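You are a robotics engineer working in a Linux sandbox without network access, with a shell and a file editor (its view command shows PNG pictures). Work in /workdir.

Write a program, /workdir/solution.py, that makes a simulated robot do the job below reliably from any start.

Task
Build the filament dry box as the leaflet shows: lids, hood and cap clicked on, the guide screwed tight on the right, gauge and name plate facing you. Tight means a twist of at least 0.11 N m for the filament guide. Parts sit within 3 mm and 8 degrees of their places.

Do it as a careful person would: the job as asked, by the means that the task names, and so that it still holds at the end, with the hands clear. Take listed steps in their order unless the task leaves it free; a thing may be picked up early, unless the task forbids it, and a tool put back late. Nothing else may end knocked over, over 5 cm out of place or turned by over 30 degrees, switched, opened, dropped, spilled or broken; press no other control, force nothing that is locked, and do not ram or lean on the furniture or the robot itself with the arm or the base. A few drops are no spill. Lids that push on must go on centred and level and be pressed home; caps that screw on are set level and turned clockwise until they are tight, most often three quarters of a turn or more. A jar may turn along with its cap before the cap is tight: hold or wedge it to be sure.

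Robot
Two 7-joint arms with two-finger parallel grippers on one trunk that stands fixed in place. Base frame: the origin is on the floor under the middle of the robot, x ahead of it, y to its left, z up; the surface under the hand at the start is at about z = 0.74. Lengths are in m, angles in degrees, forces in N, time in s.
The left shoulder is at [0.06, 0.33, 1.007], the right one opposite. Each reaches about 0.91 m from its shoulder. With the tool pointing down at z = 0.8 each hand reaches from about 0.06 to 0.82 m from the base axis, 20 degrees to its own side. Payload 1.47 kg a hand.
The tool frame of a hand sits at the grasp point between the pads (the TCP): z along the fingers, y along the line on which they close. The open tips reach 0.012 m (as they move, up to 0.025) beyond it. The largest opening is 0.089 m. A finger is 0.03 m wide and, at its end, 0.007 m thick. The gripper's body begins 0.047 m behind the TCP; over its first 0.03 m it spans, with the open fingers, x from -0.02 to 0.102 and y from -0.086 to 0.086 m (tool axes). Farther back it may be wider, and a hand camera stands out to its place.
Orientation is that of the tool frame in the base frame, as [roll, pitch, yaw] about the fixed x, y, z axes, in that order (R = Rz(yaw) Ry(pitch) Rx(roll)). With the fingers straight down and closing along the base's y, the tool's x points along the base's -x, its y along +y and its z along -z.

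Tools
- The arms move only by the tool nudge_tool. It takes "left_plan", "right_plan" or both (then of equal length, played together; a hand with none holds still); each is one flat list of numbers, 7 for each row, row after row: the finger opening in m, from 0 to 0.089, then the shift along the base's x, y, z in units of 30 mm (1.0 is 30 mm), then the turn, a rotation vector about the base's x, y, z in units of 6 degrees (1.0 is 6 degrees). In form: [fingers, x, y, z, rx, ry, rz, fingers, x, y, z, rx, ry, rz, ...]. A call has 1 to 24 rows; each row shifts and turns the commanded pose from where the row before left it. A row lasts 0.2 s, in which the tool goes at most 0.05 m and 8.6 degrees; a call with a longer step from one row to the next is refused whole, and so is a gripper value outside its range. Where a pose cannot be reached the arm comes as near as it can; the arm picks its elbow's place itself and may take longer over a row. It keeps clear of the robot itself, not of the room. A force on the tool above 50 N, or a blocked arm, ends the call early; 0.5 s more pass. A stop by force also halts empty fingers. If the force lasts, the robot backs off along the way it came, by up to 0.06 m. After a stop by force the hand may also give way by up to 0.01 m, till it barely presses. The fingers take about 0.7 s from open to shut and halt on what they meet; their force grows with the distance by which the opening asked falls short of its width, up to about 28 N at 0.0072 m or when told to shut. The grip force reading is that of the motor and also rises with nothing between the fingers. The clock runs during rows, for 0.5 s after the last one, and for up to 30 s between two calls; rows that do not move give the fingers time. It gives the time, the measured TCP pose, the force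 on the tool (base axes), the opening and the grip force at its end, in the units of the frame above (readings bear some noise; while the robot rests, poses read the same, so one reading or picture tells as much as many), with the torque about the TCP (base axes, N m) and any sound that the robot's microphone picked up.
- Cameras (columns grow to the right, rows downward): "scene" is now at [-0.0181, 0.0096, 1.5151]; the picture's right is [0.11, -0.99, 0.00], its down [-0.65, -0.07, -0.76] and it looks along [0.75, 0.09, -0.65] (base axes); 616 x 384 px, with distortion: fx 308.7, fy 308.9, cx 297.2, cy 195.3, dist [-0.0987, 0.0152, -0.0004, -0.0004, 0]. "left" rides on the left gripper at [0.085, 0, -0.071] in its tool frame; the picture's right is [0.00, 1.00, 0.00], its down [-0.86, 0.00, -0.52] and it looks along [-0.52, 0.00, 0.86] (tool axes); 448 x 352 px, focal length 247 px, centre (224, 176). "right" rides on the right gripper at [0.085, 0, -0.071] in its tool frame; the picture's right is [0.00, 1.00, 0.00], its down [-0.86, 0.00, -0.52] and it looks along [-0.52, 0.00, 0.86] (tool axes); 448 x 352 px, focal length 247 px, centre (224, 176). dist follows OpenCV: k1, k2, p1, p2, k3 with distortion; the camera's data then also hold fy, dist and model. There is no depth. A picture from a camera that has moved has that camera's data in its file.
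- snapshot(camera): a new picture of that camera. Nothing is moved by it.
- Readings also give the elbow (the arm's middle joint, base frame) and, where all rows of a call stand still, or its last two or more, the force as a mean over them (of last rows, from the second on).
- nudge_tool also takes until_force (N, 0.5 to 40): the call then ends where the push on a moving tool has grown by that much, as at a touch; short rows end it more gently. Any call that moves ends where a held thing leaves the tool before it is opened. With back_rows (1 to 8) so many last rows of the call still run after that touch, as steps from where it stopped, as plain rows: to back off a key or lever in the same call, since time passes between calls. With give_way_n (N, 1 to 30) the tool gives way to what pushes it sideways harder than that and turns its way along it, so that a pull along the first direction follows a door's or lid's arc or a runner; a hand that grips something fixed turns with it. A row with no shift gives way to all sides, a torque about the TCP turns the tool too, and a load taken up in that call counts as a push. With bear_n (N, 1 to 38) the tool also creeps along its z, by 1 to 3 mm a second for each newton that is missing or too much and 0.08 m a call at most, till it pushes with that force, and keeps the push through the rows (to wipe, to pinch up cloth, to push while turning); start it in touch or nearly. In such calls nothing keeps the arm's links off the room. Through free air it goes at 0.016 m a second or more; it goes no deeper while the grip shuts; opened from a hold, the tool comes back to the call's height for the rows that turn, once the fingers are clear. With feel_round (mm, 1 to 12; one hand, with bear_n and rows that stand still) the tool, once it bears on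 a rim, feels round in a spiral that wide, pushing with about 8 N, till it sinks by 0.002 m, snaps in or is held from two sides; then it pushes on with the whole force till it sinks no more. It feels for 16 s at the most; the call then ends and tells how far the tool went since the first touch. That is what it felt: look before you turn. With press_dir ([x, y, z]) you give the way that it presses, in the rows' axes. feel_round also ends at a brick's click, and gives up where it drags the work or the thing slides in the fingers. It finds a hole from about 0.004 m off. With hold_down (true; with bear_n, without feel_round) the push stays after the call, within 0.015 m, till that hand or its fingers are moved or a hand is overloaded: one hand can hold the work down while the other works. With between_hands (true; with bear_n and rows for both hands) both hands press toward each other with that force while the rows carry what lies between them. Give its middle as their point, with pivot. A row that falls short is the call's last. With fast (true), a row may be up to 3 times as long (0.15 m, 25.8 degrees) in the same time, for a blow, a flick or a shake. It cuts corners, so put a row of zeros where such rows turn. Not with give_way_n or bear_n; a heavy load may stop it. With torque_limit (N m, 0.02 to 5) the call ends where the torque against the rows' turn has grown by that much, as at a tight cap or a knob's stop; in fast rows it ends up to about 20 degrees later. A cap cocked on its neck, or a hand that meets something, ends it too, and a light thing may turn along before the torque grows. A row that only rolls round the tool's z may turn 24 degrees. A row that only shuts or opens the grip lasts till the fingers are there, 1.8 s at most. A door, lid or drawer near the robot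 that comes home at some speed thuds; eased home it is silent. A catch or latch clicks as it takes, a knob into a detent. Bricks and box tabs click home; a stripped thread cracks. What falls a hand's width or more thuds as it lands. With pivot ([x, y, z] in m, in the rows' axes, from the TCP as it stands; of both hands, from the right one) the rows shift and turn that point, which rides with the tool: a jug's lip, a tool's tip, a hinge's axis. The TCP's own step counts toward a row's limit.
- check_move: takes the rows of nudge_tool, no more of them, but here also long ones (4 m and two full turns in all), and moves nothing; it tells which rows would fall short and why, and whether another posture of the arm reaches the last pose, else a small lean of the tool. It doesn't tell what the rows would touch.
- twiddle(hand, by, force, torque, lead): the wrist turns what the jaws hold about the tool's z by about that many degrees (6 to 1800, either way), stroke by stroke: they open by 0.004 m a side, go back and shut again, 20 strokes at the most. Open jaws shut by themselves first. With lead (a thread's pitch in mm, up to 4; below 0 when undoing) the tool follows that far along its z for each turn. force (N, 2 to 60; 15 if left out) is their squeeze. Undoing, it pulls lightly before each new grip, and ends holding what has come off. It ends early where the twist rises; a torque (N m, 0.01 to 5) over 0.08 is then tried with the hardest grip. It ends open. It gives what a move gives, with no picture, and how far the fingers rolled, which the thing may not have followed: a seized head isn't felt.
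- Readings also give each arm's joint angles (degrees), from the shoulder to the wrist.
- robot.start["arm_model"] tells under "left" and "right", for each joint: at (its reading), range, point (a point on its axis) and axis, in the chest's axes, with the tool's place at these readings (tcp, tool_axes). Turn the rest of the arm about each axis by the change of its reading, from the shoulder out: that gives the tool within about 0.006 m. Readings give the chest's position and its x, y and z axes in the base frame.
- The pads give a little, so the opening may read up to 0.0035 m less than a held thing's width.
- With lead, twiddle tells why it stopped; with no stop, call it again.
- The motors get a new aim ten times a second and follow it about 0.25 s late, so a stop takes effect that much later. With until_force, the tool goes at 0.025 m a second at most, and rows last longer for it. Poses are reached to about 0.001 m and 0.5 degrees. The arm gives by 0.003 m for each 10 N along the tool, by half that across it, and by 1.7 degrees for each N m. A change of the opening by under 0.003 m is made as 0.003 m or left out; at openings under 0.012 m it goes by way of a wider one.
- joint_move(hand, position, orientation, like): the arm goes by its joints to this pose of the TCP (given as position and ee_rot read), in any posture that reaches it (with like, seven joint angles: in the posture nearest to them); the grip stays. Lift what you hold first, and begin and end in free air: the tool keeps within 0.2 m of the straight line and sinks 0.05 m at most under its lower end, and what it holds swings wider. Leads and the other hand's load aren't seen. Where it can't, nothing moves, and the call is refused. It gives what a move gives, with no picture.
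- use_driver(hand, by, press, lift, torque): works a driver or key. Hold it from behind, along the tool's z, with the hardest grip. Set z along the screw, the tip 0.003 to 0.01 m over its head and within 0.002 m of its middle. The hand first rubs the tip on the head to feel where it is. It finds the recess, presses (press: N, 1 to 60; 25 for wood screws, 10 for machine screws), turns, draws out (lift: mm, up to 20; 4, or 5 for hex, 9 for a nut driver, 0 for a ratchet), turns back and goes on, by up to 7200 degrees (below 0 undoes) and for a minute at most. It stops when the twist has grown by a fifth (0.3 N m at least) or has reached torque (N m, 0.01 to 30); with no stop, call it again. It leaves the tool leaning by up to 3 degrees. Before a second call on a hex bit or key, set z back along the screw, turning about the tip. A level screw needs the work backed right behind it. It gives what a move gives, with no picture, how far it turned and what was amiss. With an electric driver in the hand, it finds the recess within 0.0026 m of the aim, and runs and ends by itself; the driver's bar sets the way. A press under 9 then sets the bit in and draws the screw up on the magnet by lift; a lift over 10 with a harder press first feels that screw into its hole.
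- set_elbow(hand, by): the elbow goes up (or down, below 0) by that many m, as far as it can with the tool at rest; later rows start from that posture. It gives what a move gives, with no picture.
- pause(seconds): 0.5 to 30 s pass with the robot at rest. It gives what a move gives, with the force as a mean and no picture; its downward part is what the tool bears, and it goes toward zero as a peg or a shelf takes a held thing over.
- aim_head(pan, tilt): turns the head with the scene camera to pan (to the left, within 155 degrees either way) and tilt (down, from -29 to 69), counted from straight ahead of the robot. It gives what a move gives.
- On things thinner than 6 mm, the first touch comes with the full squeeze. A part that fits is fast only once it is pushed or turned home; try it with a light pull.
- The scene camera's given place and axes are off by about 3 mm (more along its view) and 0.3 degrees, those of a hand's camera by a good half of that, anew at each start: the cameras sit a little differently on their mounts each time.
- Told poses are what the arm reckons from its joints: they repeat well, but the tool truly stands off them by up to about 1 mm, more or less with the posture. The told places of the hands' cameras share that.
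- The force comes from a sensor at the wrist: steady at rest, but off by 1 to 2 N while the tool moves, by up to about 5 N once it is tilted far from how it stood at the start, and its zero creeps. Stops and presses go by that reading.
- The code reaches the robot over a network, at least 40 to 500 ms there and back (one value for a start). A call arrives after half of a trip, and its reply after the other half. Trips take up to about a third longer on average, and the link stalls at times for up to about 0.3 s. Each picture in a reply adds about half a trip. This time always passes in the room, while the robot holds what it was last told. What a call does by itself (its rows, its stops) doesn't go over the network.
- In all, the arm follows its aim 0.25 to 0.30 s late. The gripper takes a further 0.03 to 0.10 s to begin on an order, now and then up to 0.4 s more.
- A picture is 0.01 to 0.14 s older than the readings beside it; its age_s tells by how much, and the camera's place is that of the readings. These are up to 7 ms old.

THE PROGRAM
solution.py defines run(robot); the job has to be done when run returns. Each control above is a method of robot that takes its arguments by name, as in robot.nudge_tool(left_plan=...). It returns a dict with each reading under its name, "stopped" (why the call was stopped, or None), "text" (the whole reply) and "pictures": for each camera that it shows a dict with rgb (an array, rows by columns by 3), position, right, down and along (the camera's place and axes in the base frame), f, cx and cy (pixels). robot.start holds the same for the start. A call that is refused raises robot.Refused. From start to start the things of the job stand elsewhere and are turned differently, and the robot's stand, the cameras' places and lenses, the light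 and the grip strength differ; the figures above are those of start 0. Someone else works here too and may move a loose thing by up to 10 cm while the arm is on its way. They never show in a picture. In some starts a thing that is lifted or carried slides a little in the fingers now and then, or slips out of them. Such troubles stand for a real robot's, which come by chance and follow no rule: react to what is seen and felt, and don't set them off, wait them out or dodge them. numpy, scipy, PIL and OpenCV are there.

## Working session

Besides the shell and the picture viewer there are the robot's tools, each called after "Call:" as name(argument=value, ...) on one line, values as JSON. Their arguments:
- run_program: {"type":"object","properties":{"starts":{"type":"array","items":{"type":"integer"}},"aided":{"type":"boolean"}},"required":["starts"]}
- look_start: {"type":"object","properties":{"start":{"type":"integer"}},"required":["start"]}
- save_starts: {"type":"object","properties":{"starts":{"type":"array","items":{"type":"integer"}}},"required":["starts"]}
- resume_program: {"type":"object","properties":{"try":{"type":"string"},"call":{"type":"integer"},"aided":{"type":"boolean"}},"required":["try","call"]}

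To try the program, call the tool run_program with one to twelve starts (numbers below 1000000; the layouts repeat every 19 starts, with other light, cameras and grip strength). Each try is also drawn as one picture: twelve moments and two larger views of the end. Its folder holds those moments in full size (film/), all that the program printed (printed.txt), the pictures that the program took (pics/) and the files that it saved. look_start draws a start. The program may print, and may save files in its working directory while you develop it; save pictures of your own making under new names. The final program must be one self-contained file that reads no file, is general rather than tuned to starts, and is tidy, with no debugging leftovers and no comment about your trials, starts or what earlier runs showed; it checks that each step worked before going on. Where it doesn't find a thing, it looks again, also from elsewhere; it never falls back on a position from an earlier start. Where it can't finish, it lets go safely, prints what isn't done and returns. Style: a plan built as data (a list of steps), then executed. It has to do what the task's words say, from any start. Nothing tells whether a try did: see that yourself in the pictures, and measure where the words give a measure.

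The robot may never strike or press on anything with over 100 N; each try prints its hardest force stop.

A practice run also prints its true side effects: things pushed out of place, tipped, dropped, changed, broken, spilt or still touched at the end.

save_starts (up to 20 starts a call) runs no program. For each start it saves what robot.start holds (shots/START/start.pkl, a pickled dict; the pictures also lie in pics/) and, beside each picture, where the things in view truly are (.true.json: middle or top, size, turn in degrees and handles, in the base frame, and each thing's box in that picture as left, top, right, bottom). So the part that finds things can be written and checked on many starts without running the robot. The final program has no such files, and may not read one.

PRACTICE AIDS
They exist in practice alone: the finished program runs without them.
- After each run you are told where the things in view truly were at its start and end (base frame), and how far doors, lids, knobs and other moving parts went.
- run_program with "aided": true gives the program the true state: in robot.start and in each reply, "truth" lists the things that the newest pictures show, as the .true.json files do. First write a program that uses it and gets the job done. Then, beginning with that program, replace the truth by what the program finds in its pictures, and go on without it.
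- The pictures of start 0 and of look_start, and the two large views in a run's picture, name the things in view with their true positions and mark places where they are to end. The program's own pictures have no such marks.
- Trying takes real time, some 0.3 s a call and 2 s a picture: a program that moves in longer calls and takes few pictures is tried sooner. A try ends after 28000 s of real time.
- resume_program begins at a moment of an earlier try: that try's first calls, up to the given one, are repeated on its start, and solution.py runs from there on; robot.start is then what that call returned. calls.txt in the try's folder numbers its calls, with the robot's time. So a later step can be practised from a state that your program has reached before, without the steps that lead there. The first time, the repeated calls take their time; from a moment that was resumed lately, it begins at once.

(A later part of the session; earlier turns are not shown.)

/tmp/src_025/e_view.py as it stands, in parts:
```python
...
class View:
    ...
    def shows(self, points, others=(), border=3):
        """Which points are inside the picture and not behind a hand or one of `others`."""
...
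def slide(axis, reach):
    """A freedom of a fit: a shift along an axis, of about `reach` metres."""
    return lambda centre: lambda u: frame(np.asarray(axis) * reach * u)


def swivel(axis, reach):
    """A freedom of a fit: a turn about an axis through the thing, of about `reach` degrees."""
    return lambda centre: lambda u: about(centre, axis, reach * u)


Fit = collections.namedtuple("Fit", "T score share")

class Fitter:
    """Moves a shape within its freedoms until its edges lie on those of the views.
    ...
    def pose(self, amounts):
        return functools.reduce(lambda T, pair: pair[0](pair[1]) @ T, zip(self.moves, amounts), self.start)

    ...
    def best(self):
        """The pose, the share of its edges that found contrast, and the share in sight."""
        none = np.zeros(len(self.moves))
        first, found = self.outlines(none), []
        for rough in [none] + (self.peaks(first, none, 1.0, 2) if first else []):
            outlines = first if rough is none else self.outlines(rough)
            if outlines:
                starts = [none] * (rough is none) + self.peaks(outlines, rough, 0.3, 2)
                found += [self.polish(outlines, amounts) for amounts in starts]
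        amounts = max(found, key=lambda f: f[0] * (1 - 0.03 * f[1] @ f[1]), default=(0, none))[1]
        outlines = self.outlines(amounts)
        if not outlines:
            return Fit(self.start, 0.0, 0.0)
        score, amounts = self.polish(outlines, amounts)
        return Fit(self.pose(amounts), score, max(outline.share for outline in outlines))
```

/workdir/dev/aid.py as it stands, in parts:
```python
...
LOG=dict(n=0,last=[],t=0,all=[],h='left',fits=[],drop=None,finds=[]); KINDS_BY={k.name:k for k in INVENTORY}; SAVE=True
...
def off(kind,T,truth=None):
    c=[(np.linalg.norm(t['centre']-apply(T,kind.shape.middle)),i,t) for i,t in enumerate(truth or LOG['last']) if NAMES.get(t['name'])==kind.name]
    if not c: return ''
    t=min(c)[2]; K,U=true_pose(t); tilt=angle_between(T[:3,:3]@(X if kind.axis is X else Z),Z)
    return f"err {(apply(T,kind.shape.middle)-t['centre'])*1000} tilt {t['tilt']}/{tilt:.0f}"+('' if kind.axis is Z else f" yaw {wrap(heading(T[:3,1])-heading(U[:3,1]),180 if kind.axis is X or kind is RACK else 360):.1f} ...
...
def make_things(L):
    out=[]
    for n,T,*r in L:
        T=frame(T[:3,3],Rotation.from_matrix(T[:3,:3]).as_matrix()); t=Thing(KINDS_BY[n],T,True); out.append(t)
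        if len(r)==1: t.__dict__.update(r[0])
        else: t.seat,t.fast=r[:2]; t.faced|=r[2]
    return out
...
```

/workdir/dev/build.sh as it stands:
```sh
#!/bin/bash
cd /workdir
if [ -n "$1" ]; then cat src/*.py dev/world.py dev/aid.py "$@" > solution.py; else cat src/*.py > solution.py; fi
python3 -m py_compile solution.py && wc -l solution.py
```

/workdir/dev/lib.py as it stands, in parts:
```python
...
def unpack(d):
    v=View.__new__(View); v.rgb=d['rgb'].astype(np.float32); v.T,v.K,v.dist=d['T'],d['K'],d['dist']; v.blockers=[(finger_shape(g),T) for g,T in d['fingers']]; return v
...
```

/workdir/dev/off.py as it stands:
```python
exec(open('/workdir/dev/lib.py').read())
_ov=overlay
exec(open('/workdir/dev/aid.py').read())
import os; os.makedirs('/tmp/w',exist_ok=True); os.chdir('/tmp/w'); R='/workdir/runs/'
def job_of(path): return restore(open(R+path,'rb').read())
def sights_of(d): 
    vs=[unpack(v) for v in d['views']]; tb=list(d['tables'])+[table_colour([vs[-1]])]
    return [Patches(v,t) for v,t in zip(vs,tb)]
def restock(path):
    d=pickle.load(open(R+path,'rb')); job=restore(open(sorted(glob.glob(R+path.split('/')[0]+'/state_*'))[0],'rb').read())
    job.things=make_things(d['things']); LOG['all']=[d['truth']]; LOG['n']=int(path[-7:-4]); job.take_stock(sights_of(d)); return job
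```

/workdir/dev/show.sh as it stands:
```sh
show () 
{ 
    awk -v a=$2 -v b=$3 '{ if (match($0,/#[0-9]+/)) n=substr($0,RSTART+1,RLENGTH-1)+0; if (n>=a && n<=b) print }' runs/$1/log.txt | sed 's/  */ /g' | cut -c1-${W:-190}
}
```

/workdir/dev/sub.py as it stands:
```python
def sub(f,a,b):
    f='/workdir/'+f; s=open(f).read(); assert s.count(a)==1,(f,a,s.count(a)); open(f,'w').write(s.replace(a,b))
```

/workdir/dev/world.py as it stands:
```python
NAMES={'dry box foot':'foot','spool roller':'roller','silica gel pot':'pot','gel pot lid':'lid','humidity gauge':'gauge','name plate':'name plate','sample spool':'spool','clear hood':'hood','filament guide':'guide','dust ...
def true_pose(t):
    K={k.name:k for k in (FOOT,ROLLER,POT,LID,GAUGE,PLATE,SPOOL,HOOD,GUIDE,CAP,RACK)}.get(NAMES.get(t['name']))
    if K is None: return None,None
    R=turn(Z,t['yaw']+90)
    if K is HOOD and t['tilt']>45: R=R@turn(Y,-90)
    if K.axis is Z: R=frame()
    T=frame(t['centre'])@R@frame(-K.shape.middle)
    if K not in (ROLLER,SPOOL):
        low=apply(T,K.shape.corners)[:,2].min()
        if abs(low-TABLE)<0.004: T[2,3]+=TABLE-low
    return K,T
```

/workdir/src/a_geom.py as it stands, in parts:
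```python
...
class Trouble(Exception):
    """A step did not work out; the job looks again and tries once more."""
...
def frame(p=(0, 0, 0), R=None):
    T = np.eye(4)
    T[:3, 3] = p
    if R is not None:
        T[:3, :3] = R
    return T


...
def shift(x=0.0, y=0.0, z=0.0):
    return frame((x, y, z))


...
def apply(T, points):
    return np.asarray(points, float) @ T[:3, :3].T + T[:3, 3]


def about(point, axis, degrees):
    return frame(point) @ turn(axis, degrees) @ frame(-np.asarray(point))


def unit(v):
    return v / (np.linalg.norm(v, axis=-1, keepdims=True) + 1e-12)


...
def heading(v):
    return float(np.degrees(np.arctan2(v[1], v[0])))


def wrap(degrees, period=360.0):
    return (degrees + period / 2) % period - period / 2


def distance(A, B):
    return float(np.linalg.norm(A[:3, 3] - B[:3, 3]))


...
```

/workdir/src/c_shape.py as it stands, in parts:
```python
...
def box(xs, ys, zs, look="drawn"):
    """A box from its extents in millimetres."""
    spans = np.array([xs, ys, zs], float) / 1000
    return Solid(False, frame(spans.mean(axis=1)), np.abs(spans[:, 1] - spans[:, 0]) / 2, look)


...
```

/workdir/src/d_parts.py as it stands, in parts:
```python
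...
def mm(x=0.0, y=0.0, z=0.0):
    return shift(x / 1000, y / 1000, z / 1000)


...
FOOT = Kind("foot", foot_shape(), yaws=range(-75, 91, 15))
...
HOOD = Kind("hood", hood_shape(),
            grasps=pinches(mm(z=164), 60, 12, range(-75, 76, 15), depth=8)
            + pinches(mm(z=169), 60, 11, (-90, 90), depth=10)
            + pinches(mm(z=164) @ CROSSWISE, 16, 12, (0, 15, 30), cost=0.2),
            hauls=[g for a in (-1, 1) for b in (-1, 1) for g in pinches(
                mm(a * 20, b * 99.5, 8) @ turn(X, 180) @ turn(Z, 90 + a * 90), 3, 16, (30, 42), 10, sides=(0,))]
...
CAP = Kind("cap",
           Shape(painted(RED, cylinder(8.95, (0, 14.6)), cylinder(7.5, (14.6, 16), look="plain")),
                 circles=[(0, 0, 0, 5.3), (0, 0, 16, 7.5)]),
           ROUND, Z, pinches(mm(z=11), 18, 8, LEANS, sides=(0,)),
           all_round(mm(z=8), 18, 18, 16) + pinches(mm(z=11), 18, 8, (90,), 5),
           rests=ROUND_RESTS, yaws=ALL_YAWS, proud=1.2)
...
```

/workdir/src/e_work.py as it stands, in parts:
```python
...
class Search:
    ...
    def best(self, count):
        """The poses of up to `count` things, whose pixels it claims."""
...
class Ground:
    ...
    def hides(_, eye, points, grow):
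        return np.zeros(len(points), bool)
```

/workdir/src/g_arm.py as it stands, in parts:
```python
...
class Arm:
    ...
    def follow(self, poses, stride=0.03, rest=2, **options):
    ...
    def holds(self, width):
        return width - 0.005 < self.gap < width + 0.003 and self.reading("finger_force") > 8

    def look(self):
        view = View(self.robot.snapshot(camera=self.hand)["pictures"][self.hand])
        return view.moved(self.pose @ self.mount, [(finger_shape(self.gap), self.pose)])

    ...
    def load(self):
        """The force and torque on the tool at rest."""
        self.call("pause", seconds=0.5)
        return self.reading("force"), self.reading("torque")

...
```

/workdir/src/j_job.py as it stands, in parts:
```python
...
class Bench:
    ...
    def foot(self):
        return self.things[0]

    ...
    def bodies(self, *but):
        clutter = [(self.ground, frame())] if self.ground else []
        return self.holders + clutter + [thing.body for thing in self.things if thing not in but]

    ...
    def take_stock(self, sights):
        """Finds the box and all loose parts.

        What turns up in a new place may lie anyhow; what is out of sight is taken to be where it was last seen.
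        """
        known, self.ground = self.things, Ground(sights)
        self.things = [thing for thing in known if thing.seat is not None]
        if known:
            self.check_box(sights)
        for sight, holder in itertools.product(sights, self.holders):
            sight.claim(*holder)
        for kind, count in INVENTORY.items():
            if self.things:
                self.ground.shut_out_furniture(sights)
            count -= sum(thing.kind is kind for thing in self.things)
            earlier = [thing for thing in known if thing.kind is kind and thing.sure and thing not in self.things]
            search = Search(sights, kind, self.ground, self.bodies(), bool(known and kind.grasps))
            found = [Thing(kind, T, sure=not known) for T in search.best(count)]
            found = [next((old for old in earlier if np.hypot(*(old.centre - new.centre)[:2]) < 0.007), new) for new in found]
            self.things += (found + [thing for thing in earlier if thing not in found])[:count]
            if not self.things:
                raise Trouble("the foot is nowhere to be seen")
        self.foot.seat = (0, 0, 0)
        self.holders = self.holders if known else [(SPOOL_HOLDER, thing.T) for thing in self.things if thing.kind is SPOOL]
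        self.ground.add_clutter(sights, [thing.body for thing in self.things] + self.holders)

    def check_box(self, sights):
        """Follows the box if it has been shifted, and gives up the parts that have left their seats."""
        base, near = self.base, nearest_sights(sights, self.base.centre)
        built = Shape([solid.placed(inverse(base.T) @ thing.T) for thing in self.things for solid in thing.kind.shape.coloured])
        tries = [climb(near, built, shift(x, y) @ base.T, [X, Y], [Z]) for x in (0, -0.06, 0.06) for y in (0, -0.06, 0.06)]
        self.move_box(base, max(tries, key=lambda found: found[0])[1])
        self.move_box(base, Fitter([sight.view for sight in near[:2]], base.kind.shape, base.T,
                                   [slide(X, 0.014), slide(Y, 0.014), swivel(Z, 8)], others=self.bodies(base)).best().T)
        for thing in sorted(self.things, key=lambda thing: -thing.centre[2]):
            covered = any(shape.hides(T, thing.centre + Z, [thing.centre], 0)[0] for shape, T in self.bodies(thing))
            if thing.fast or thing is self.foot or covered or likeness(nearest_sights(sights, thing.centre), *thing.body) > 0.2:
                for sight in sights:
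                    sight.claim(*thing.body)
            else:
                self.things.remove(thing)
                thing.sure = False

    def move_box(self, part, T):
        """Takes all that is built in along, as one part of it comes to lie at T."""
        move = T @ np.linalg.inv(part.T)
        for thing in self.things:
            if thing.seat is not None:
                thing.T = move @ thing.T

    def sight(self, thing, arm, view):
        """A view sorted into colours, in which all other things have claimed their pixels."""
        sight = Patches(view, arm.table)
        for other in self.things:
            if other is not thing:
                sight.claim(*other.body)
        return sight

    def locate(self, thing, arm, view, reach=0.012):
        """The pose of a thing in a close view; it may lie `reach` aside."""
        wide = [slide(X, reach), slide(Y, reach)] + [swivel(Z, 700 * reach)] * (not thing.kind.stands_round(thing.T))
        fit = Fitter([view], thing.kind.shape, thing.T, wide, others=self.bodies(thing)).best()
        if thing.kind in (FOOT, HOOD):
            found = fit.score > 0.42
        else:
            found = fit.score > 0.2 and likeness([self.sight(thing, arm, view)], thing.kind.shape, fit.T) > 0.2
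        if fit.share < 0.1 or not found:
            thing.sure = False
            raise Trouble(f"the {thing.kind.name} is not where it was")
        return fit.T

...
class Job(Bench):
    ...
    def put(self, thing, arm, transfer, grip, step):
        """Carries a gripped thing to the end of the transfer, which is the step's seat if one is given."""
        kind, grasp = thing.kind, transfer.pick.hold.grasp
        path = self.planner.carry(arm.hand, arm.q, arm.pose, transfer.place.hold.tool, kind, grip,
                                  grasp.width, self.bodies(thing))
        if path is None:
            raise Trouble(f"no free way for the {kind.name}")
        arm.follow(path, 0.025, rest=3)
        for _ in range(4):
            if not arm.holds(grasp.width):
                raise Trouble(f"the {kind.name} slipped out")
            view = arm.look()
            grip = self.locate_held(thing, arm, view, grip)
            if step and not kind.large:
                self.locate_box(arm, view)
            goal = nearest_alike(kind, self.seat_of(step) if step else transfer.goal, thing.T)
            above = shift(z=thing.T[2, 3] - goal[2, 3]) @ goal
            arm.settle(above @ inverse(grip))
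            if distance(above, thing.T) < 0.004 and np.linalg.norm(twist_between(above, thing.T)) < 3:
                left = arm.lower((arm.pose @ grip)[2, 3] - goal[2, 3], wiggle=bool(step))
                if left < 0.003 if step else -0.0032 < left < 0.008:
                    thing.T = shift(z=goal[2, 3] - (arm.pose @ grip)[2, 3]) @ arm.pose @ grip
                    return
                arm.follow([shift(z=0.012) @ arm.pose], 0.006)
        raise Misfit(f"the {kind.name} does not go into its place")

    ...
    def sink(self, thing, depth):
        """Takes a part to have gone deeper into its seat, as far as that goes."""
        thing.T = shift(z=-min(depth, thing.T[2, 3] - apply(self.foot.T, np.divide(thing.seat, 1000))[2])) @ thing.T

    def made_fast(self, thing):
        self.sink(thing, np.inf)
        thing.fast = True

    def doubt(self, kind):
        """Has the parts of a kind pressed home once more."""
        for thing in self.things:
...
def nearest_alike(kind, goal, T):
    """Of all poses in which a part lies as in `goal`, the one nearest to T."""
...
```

```bash
cd /workdir; cat > /tmp/h6.py <<'E'
exec(open('/workdir/dev/off.py').read())
job=job_of('030_start98/state_030.pkl')
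import sys,random
name=sys.argv[1]; random.seed(1)
fs=sorted(glob.glob(R+f'038*/*_locate_{name}.pkl')+glob.glob(R+f'030*/*_locate_{name}.pkl')); random.shuffle(fs); rows=[]
for f in fs[:int(sys.argv[2])]:
    d=pickle.load(open(f,'rb'))
    job.things=make_things(d['things']); th=job.things[d['i']]
    v=unpack(d['view']); LOG['last']=d['truth']
    tr=[t for t in d['truth'] if NAMES.get(t['name'])==th.kind.name]
    if not tr or (name=='hood' and th.seat is None): continue
    K,U=true_pose(tr[0]); c=np.array(tr[0]['centre'])
    if np.linalg.norm(c-th.centre)>0.02: continue
    o=job.bodies(th); wide=[slide(X,.005),slide(Y,.005),swivel(Z,3.5)]; r=[]
    a=random.uniform(0,6.3); m=random.uniform(.02,.08); far=shift(m*np.cos(a),m*np.sin(a))@about(th.centre,Z,random.uniform(-10,10))
    for nar in([],[slide(Z,.002),swivel(X,.7),swivel(Y,.7)]):
        fit=Fitter([v],th.kind.shape,d['ref'],wide,nar,others=o).best()
        neg=Fitter([v],th.kind.shape,far@d['ref'],wide,nar,others=[(s,far@T) for s,T in o]).best()
        e=(apply(fit.T,th.kind.shape.middle)-c)*1000
        r+=[fit.score,np.hypot(*e[:2]),abs(wrap(heading(fit.T[:3,1])-heading(U[:3,1]))),neg.score*(neg.share>=.1)]
    rows.append(r)
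rows=np.array(rows); np.set_printoptions(precision=2)
print(name,len(rows))
for k,n in enumerate(['score','err','yaw','neg']*2): print(n,np.percentile(rows[:,k],[0,5,50,90,97,100]))
E
python3 /tmp/h6.py foot 170 > /tmp/a.txt & python3 /tmp/h6.py hood 220; wait; cat /tmp/a.txt
```

```text
hood 110
score [0.53 0.62 0.76 0.88 0.9  0.93]
err [0.04 0.11 0.7  4.99 5.86 7.  ]
yaw [0.   0.02 0.23 0.64 0.72 1.61]
neg [0.   0.06 0.13 0.24 0.34 0.68]
score [0.63 0.68 0.82 0.91 0.93 0.94]
err [0.05 0.17 0.69 3.01 3.47 3.77]
yaw [0.   0.02 0.26 0.55 0.66 1.51]
neg [0.   0.06 0.13 0.26 0.38 0.72]
foot 170
score [0.39 0.47 0.6  0.68 0.72 0.75]
err [0.02 0.22 0.58 1.16 2.1  3.27]
yaw [0.   0.01 0.09 0.25 0.43 0.69]
neg [0.   0.11 0.2  0.28 0.33 0.52]
score [0.41 0.5  0.63 0.71 0.75 0.78]
err [0.02 0.14 0.57 1.18 1.79 2.64]
yaw [0.   0.01 0.08 0.26 0.37 0.58]
neg [0.   0.11 0.2  0.28 0.35 0.53]
```

```bash
cd /workdir; python3 - <<'E'
exec(open('/workdir/dev/sub.py').read())
sub('src/e_view.py','Fit = collections.namedtuple("Fit", "T score share")','Fit = collections.namedtuple("Fit", "T plain score share")')
sub('src/e_view.py','''"""The pose, the share of its edges that found contrast, and the share in sight."""''','''"""The pose, the same by the wide freedoms alone, the share of edges that found contrast, and that in sight."""''')
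sub('src/e_view.py','return Fit(self.start, 0.0, 0.0)','return Fit(self.start, self.start, 0.0, 0.0)')
sub('src/e_view.py','return Fit(self.pose(amounts), score, max(','return Fit(self.pose(amounts), self.pose(amounts[:self.wide]), score, max(')
sub('src/j_job.py','''        """The pose of a thing in a close view; it may lie `reach` aside."""''','''        """The pose of a thing in a close view; it may lie `reach` aside. On a large one the camera's own error shows."""''')
sub('src/j_job.py','''        fit = Fitter([view], thing.kind.shape, thing.T, wide, others=self.bodies(thing)).best()
        if thing.kind in (FOOT, HOOD):
            found = fit.score > 0.42''','''        slack = [slide(Z, 0.002), swivel(X, 0.7), swivel(Y, 0.7)] * thing.kind.large
        fit = Fitter([view], thing.kind.shape, thing.T, wide, slack, self.bodies(thing)).best()
        if thing.kind in (FOOT, HOOD):
            found = fit.score > 0.38''')
sub('src/j_job.py','''is not where it was")
        return fit.T''','''is not where it was")
        return fit.plain''')
sub('src/j_job.py','''            self.check_box(sights)''','''            self.check_box(sights, known)''')
sub('src/j_job.py','''    def check_box(self, sights):
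        """Follows the box if it has been shifted, and gives up the parts that have left their seats."""''','''    def check_box(self, sights, known):
        """Follows the box if it has been shifted, and gives up the parts that are neither seen nor covered in their seats."""''')
sub('src/j_job.py','''            covered = any(shape.hides(T, thing.centre + Z, [thing.centre], 0)[0] for shape, T in self.bodies(thing))
''','''            covered = any(other.kind.shape.hides(other.T, thing.centre + Z, [thing.centre], 0)[0]
                          for other in known if other is not thing and other.sure)
''')
sub('src/j_job.py','''        for _ in range(4):
            if not arm.holds(grasp.width):
                raise Trouble(f"the {kind.name} slipped out")
''','''        for _ in range(4):
            hover = arm.pose
            if step and kind is CAP:
                arm.follow([frame(-0.025 * unit(hover[:3, 0] * [1, 1, 0])) @ hover], 0.015, rest=3)
            if not arm.holds(grasp.width):
                raise Trouble(f"the {kind.name} slipped out")
''')
sub('src/j_job.py','''if distance(above, thing.T) < 0.004 and np.linalg''','''if distance(above, hover @ grip) < 0.004 and np.linalg''')
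sub('src/j_job.py','''        """Carries a gripped thing to the end of the transfer, which is the step's seat if one is given."""''','''        """Carries a gripped thing to the end of the transfer, which is the step's seat if one is given.

        The cap would hide its seat from the camera, so the hand steps aside with it to look.
        """''')
sub('src/j_job.py','''    def made_fast(self, thing):
        self.sink(thing, np.inf)
        thing.fast = True
''','''    def made_fast(self, thing):
        """A part that is fast sits right in its seat, so its place also tells that of the box."""
        seen, thing.T = thing.T, nearest_alike(thing.kind, self.foot.T @ mm(*thing.seat), thing.T)
        self.move_box(thing, shift(*(seen - thing.T)[:2, 3]) @ thing.T)
        thing.fast = True
''')
E
grep -n "self.sink\|\.large\|\.sure" src/*.py | cut -c1-190; sed -n 110,268p src/e_work.py | head -120
```

```text
src/d_parts.py:66:        self.large = shape.radius > 0.05
src/d_parts.py:189:        self.kind, self.T, self.sure, self.upset = kind, T, sure, False
src/j_job.py:131:            earlier = [thing for thing in known if thing.kind is kind and thing.sure and thing not in self.things]
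src/j_job.py:152:                          for other in known if other is not thing and other.sure)
src/j_job.py:158:                thing.sure = False
src/j_job.py:178:        slack = [slide(Z, 0.002), swivel(X, 0.7), swivel(Y, 0.7)] * thing.kind.large
src/j_job.py:185:            thing.sure = False
src/j_job.py:221:        thing.T, thing.sure, thing.upset, thing.faced = T, True, True, thing.kind not in MARKED
src/j_job.py:296:            if thing.kind.large and transfer.goal is goal and seen_by is not arm:
src/j_job.py:305:        grip, before, thing.sure = inverse(hold.tool) @ thing.T, thing.centre, False
src/j_job.py:335:            if step and not kind.large:
src/j_job.py:361:                    thing.T, thing.sure = thing.kind.end_for_end(thing.T), True
src/j_job.py:378:        thing.T, thing.sure = thing.kind.levelled(thing.T), angle_between(up, thing.T[2, :3]) < 30
src/j_job.py:384:            if not (thing.sure or thing.kind.large):
src/j_job.py:408:        loose.sort(key=lambda thing: (thing.sure, distance(thing.T, self.seat_of(step))))
src/j_job.py:420:        thing.T, thing.sure = self.locate(thing, arm, view, 0.004), False
src/j_job.py:425:        thing.sure = True
src/j_job.py:507:            self.sink(thing, PITCH * (first - last) / 360)
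    return sum(0.72 - np.median(bore / rim) for bore, rim in shades)


def nearest_sights(sights, point):
    showing = [sight for sight in sights if sight.view.shows(point)[0]]
    return sorted(showing, key=lambda sight: np.linalg.norm(sight.view.eye - point))[:4]


def apart(points):
    """The points, less those that lie close to an earlier one."""
    kept = []
    for point in points:
        if all(np.linalg.norm(point - other) > 0.02 for other in kept):
            kept.append(point)
    return kept


Find = collections.namedtuple("Find", "score T sights adrift")


class Search:
    """Finds things of one kind, first by the patches of their most telling colour and then by their edges.

    If they may have been `upset`, it looks for them in any pose.
    """

    def __init__(self, sights, kind, ground, bodies, upset):
        self.sights, self.kind, self.ground, self.bodies, self.upset = sights, kind, ground, bodies, upset
        self.colour = kind.shape.coloured[0].colour
        corners = np.vstack([solid.corners for solid in kind.shape.coloured if solid.colour == self.colour])
        self.mark, self.least = corners.mean(axis=0), np.prod(np.sort(np.ptp(corners, axis=0))[:2]) * 0.25

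    def at(self, point, attitudes, adrift):
        """The likeliest poses near those that put the telling colour at a point."""
        near, shape = nearest_sights(self.sights, point), self.kind.shape
        if not near:
            return []
        poses = [frame(point) @ frame(R=R[:3, :3]) @ frame(-self.mark) for R in attitudes]
        scores = np.array([likeness(near, shape, T) for T in poses])
        peaks = (scores >= np.roll(scores, 1)) & (scores >= np.roll(scores, -1)) & (scores > max(0.1, 0.6 * scores.max()))
        shifts, turns = ([X, Y, Z], [X, Y, Z]) if adrift else ([X, Y], [Z] * (len(poses) > 1))
        return [Find(*climb(near, shape, poses[k], shifts, turns), near, adrift)
                for k in np.argsort(-scores * peaks)[:min(2 + 2 * adrift, peaks.sum())]]

    def resting(self, rests):
        """Where such things may lie on the table."""
        for rest in rests:
            z, yaws = apply(rest, self.mark)[2], (0,) if self.kind.stands_round(rest) else self.kind.yaws
            points = np.vstack([sight.blobs(self.colour, z, self.least) for sight in self.sights])
            for point in apart(points[self.ground.is_open(points)]):
                yield from self.at(point, [turn(Z, yaw) @ rest for yaw in yaws], False)

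    def adrift(self):
        """Where such things may lie on or against others: at points that have their colour in most views."""
        heights = TABLE + np.arange(0.004, 0.2, 0.003)
        rays = [point + np.outer((heights - TABLE) / (sight.view.eye[2] - TABLE), sight.view.eye - point)
                for sight in self.sights for point in sight.blobs(self.colour, TABLE, self.least)]
        if not rays:
            return
        rays, agree, could = np.array(rays), 0, 0
        for sight in self.sights:
            uv, seen = sight.view.project(rays.reshape(-1, 3)), sight.view.shows(rays.reshape(-1, 3))
            mask = cv2.GaussianBlur(sight.mask(self.colour).astype(np.float32), (0, 0), 4)
            agree, could = agree + seen * sight.view.colours(uv.reshape(len(rays), -1, 2), mask).ravel(), could + seen
        votes = (agree / (could + 2)).reshape(len(rays), -1) * self.ground.is_open(rays)
        best = [rays[k, votes[k].argmax()] for k in np.argsort(-votes.max(axis=1)) if votes[k].max() > 0.2]
        spins = (0,) if self.kind.axis is not None else self.kind.yaws[::2]
        attitudes = [turn(Z, yaw) @ turn(Y, tilt) @ turn(Z, spin)
                     for spin in spins for tilt in range(15, 180, 30) for yaw in range(0, 360, 30)]
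        for point in apart(best)[:4]:
            yield from self.at(point, attitudes, True)

    def sharpened(self, find):
        """A find fitted to the edges, and scored by them and by how usual it is."""
        kind, T, views = self.kind, find.T, [sight.view for sight in find.sights[:4 if self.upset else 2]]
        if find.adrift:
            for reach in (1.0, 0.5):
                fit = Fitter(views, kind.shape, T, [slide(axis, 0.004 * reach) for axis in (X, Y, Z)],
                             [swivel(axis, 10 * reach) for axis in (X, Y, Z)], self.bodies).best()
                T = fit.T
        else:
            reach = 0.004 + kind.shape.radius / 12
            wide = [slide(X, reach), slide(Y, reach)] + [swivel(Z, 8)] * (not kind.stands_round(T))
            fit = Fitter(views, kind.shape, T, wide, others=self.bodies).best()
        odds = (0.95 + 0.05 * fit.T[2, 2]) * (0.85 if find.adrift else 1.0)
        return find._replace(score=np.sqrt(fit.score) * odds, T=kind.levelled(fit.T))

    def best(self, count):
        """The poses of up to `count` things, whose pixels it claims."""
        kind, finds = self.kind, []
        others = [rest for rest in kind.rests if not any(np.allclose(rest, T) for T in kind.usual)]
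        sources = (self.resting(kind.usual + others), self.adrift()) if self.upset else (self.resting(kind.usual),)
        for rough in sources if count else ():
            rough = sorted((f for f in rough if self.ground.is_open(apply(f.T, kind.shape.middle))), key=lambda f: -f.score)
            rough = [f for f in rough[:4 * count + 2] if f.score > max(0.2, 0.5 * rough[0].score)]
            rough += [f._replace(T=kind.end_for_end(f.T)) for f in rough[:2] if self.upset and kind is LID]
            finds += [self.sharpened(f) for f in rough]
        for _ in range(count):
            merit, T = max(((f.score * likeness(f.sights, kind.shape, f.T), f.T) for f in finds),
                           key=lambda pair: pair[0], default=(0, None))
            if merit < 0.15:
                return
            for sight in self.sights:
                sight.claim(kind.shape, T)
            yield T


class Ground:
    """A map of the table: how far it goes, and how high the clutter stands that is no part of the job."""

    CELL, CORNER, SIZE = 0.01, np.array([0.2, -1.0]), (120, 200)
    middle, radius = np.array([0.8, 0.0, TABLE]), 1.5

    def __init__(self, sights):
        self.cells = np.dstack([np.dstack(np.indices(self.SIZE)) * self.CELL + self.CORNER, np.full(self.SIZE, TABLE)])
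        bare = cv2.morphologyEx((self.votes(sights, 0.0)[0] > 0).astype(np.uint8), cv2.MORPH_OPEN, np.ones((5, 5)))
        _, pieces, stats, _ = cv2.connectedComponentsWithStats(bare)
        rim = cv2.convexHull(cv2.findNonZero((pieces == 1 + stats[1:, cv2.CC_STAT_AREA].argmax()).astype(np.uint8)))
        self.table = cv2.fillConvexPoly(np.zeros(self.SIZE, np.uint8), rim, 1) > 0
        self.open, self.top = self.table, np.zeros(self.SIZE)
```

```bash
cd /workdir; python3 - <<'E'
exec(open('/workdir/dev/sub.py').read())
sub('src/j_job.py','''            self.check_box(sights, known)''','''            self.check_box(sights, [thing for thing in known if thing.seat is None])''')
sub('src/j_job.py','def check_box(self, sights, known):','def check_box(self, sights, loose):')
sub('src/j_job.py','''for other in known if other is not thing and other.sure)''','''for other in self.things + loose if other is not thing)''')
E
grep -n "fit.T\|LOG\['fits'\]" dev/aid.py | cut -c1-160; dev/build.sh dev/none.py; ls runs/038_start129/state_* runs/038_start132/state_* runs/038_start122/state_* runs/038_start117/state_* | tr '\n' ' ' | sed 's/runs.038_start//g; s/state_//g; s/.pkl//g'; cat dev/res.sh; . dev/show.sh; W=150 show 038_start117 640 1243 | grep -E "^==|looking|popped|down left" | tr '\n' ';' | cut -c1-900
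```

```text
44:def _(g,self): fit=g(); LOG['fits']=LOG['fits'][-1:]+[fit]; return fit
46:    n=LOG['n']; k=thing.kind; T=fit.T
53:    finally: seen(self,'locate',thing,arm,view,LOG['fits'][-1],thing.T)
56:    r=g(thing,arm,view,grip); slid=LOG['fits'][-1].T is thing.T
57:    seen(self,'held',thing,arm,view,LOG['fits'][-1 if slid else -2],arm.pose@grip,'SLID' if slid else ''); return r
2149 solution.py
117/030 117/048 117/065 117/101 117/1077 117/1167 117/1222 117/128 117/148 117/169 117/188 117/206 117/226 117/245 117/264 117/283 117/310 117/336 117/373 117/416 117/435 117/459 117/668 117/760 117/866 117/987 122/030 122/048 122/065 122/087 122/140 122/158 122/180 122/199 122/217 122/232 122/281 122/309 122/335 122/363 122/391 122/417 129/030 129/051 129/068 129/089 129/1080 129/113 129/133 129/153 129/170 129/188 129/205 129/224 129/239 129/265 129/291 129/312 129/356 129/373 129/396 129/600 129/689 129/738 129/836 129/873 129/971 132/030 132/048 132/065 132/085 132/1026 132/105 132/125 132/145 132/163 132/184 132/201 132/221 132/239 132/270 132/303 132/325 132/386 132/405 132/429 132/635 132/686 132/761 132/829 132/893 132/987 #!/bin/bash
# res.sh main state.pkl
cd /workdir; dev/build.sh $1; echo "STATE='$(base64 -w0 $2)'" >> solution.py
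== place cap 668 1148.6 cpu 139; #688 down left 7.0; #698 down left 7.1; #708 down left 6.8; #719 down left 6.9; #727 down left 0.0;the cap does not go into its place; looking again;== place cap 760 1313.5 cpu 150; #795 down left 6.4; #805 down left 6.6; #815 down left 6.6; #825 down left 6.6; #833 down left -0.6;the cap does not go into its place; looking again;== place cap 866 1507.7 cpu 165; #882 down left 1.5; #916 down left 8.4; #927 down left 9.0; #937 down left 8.9; #947 down left 8.8; #956 down left 0.1;the cap does not go into its place; looking again;== place cap 987 1732.3 cpu 183; #1006 down left 7.1; #1016 down left 7.2; #1026 down left 7.4; #1036 down left 7.7; #1044 down left -0.1;the cap does not go into its place; looking again;== place cap 1077 1906.3 cpu 195; #1096 down left 8.6; #1106 down left 8.8; #1116 down left 9.1; #1126 down left 9.3; #1134 down left 0.3;the cap
```

```bash
cd /workdir; sed -i "s/n=LOG\['n'\]; k=thing.kind; T=fit.T/n=LOG['n']; k=thing.kind; T=fit.plain if what=='locate' else fit.T/" dev/aid.py; dev/build.sh dev/none.py; python3 -c "import ast;ast.parse(open('solution.py').read())"; du -sh runs | cut -f1; df -h /workdir | tail -1
```

```text
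2149 solution.py
6.7G
/dev/vda        252G  8.1G   74G  10% /
```

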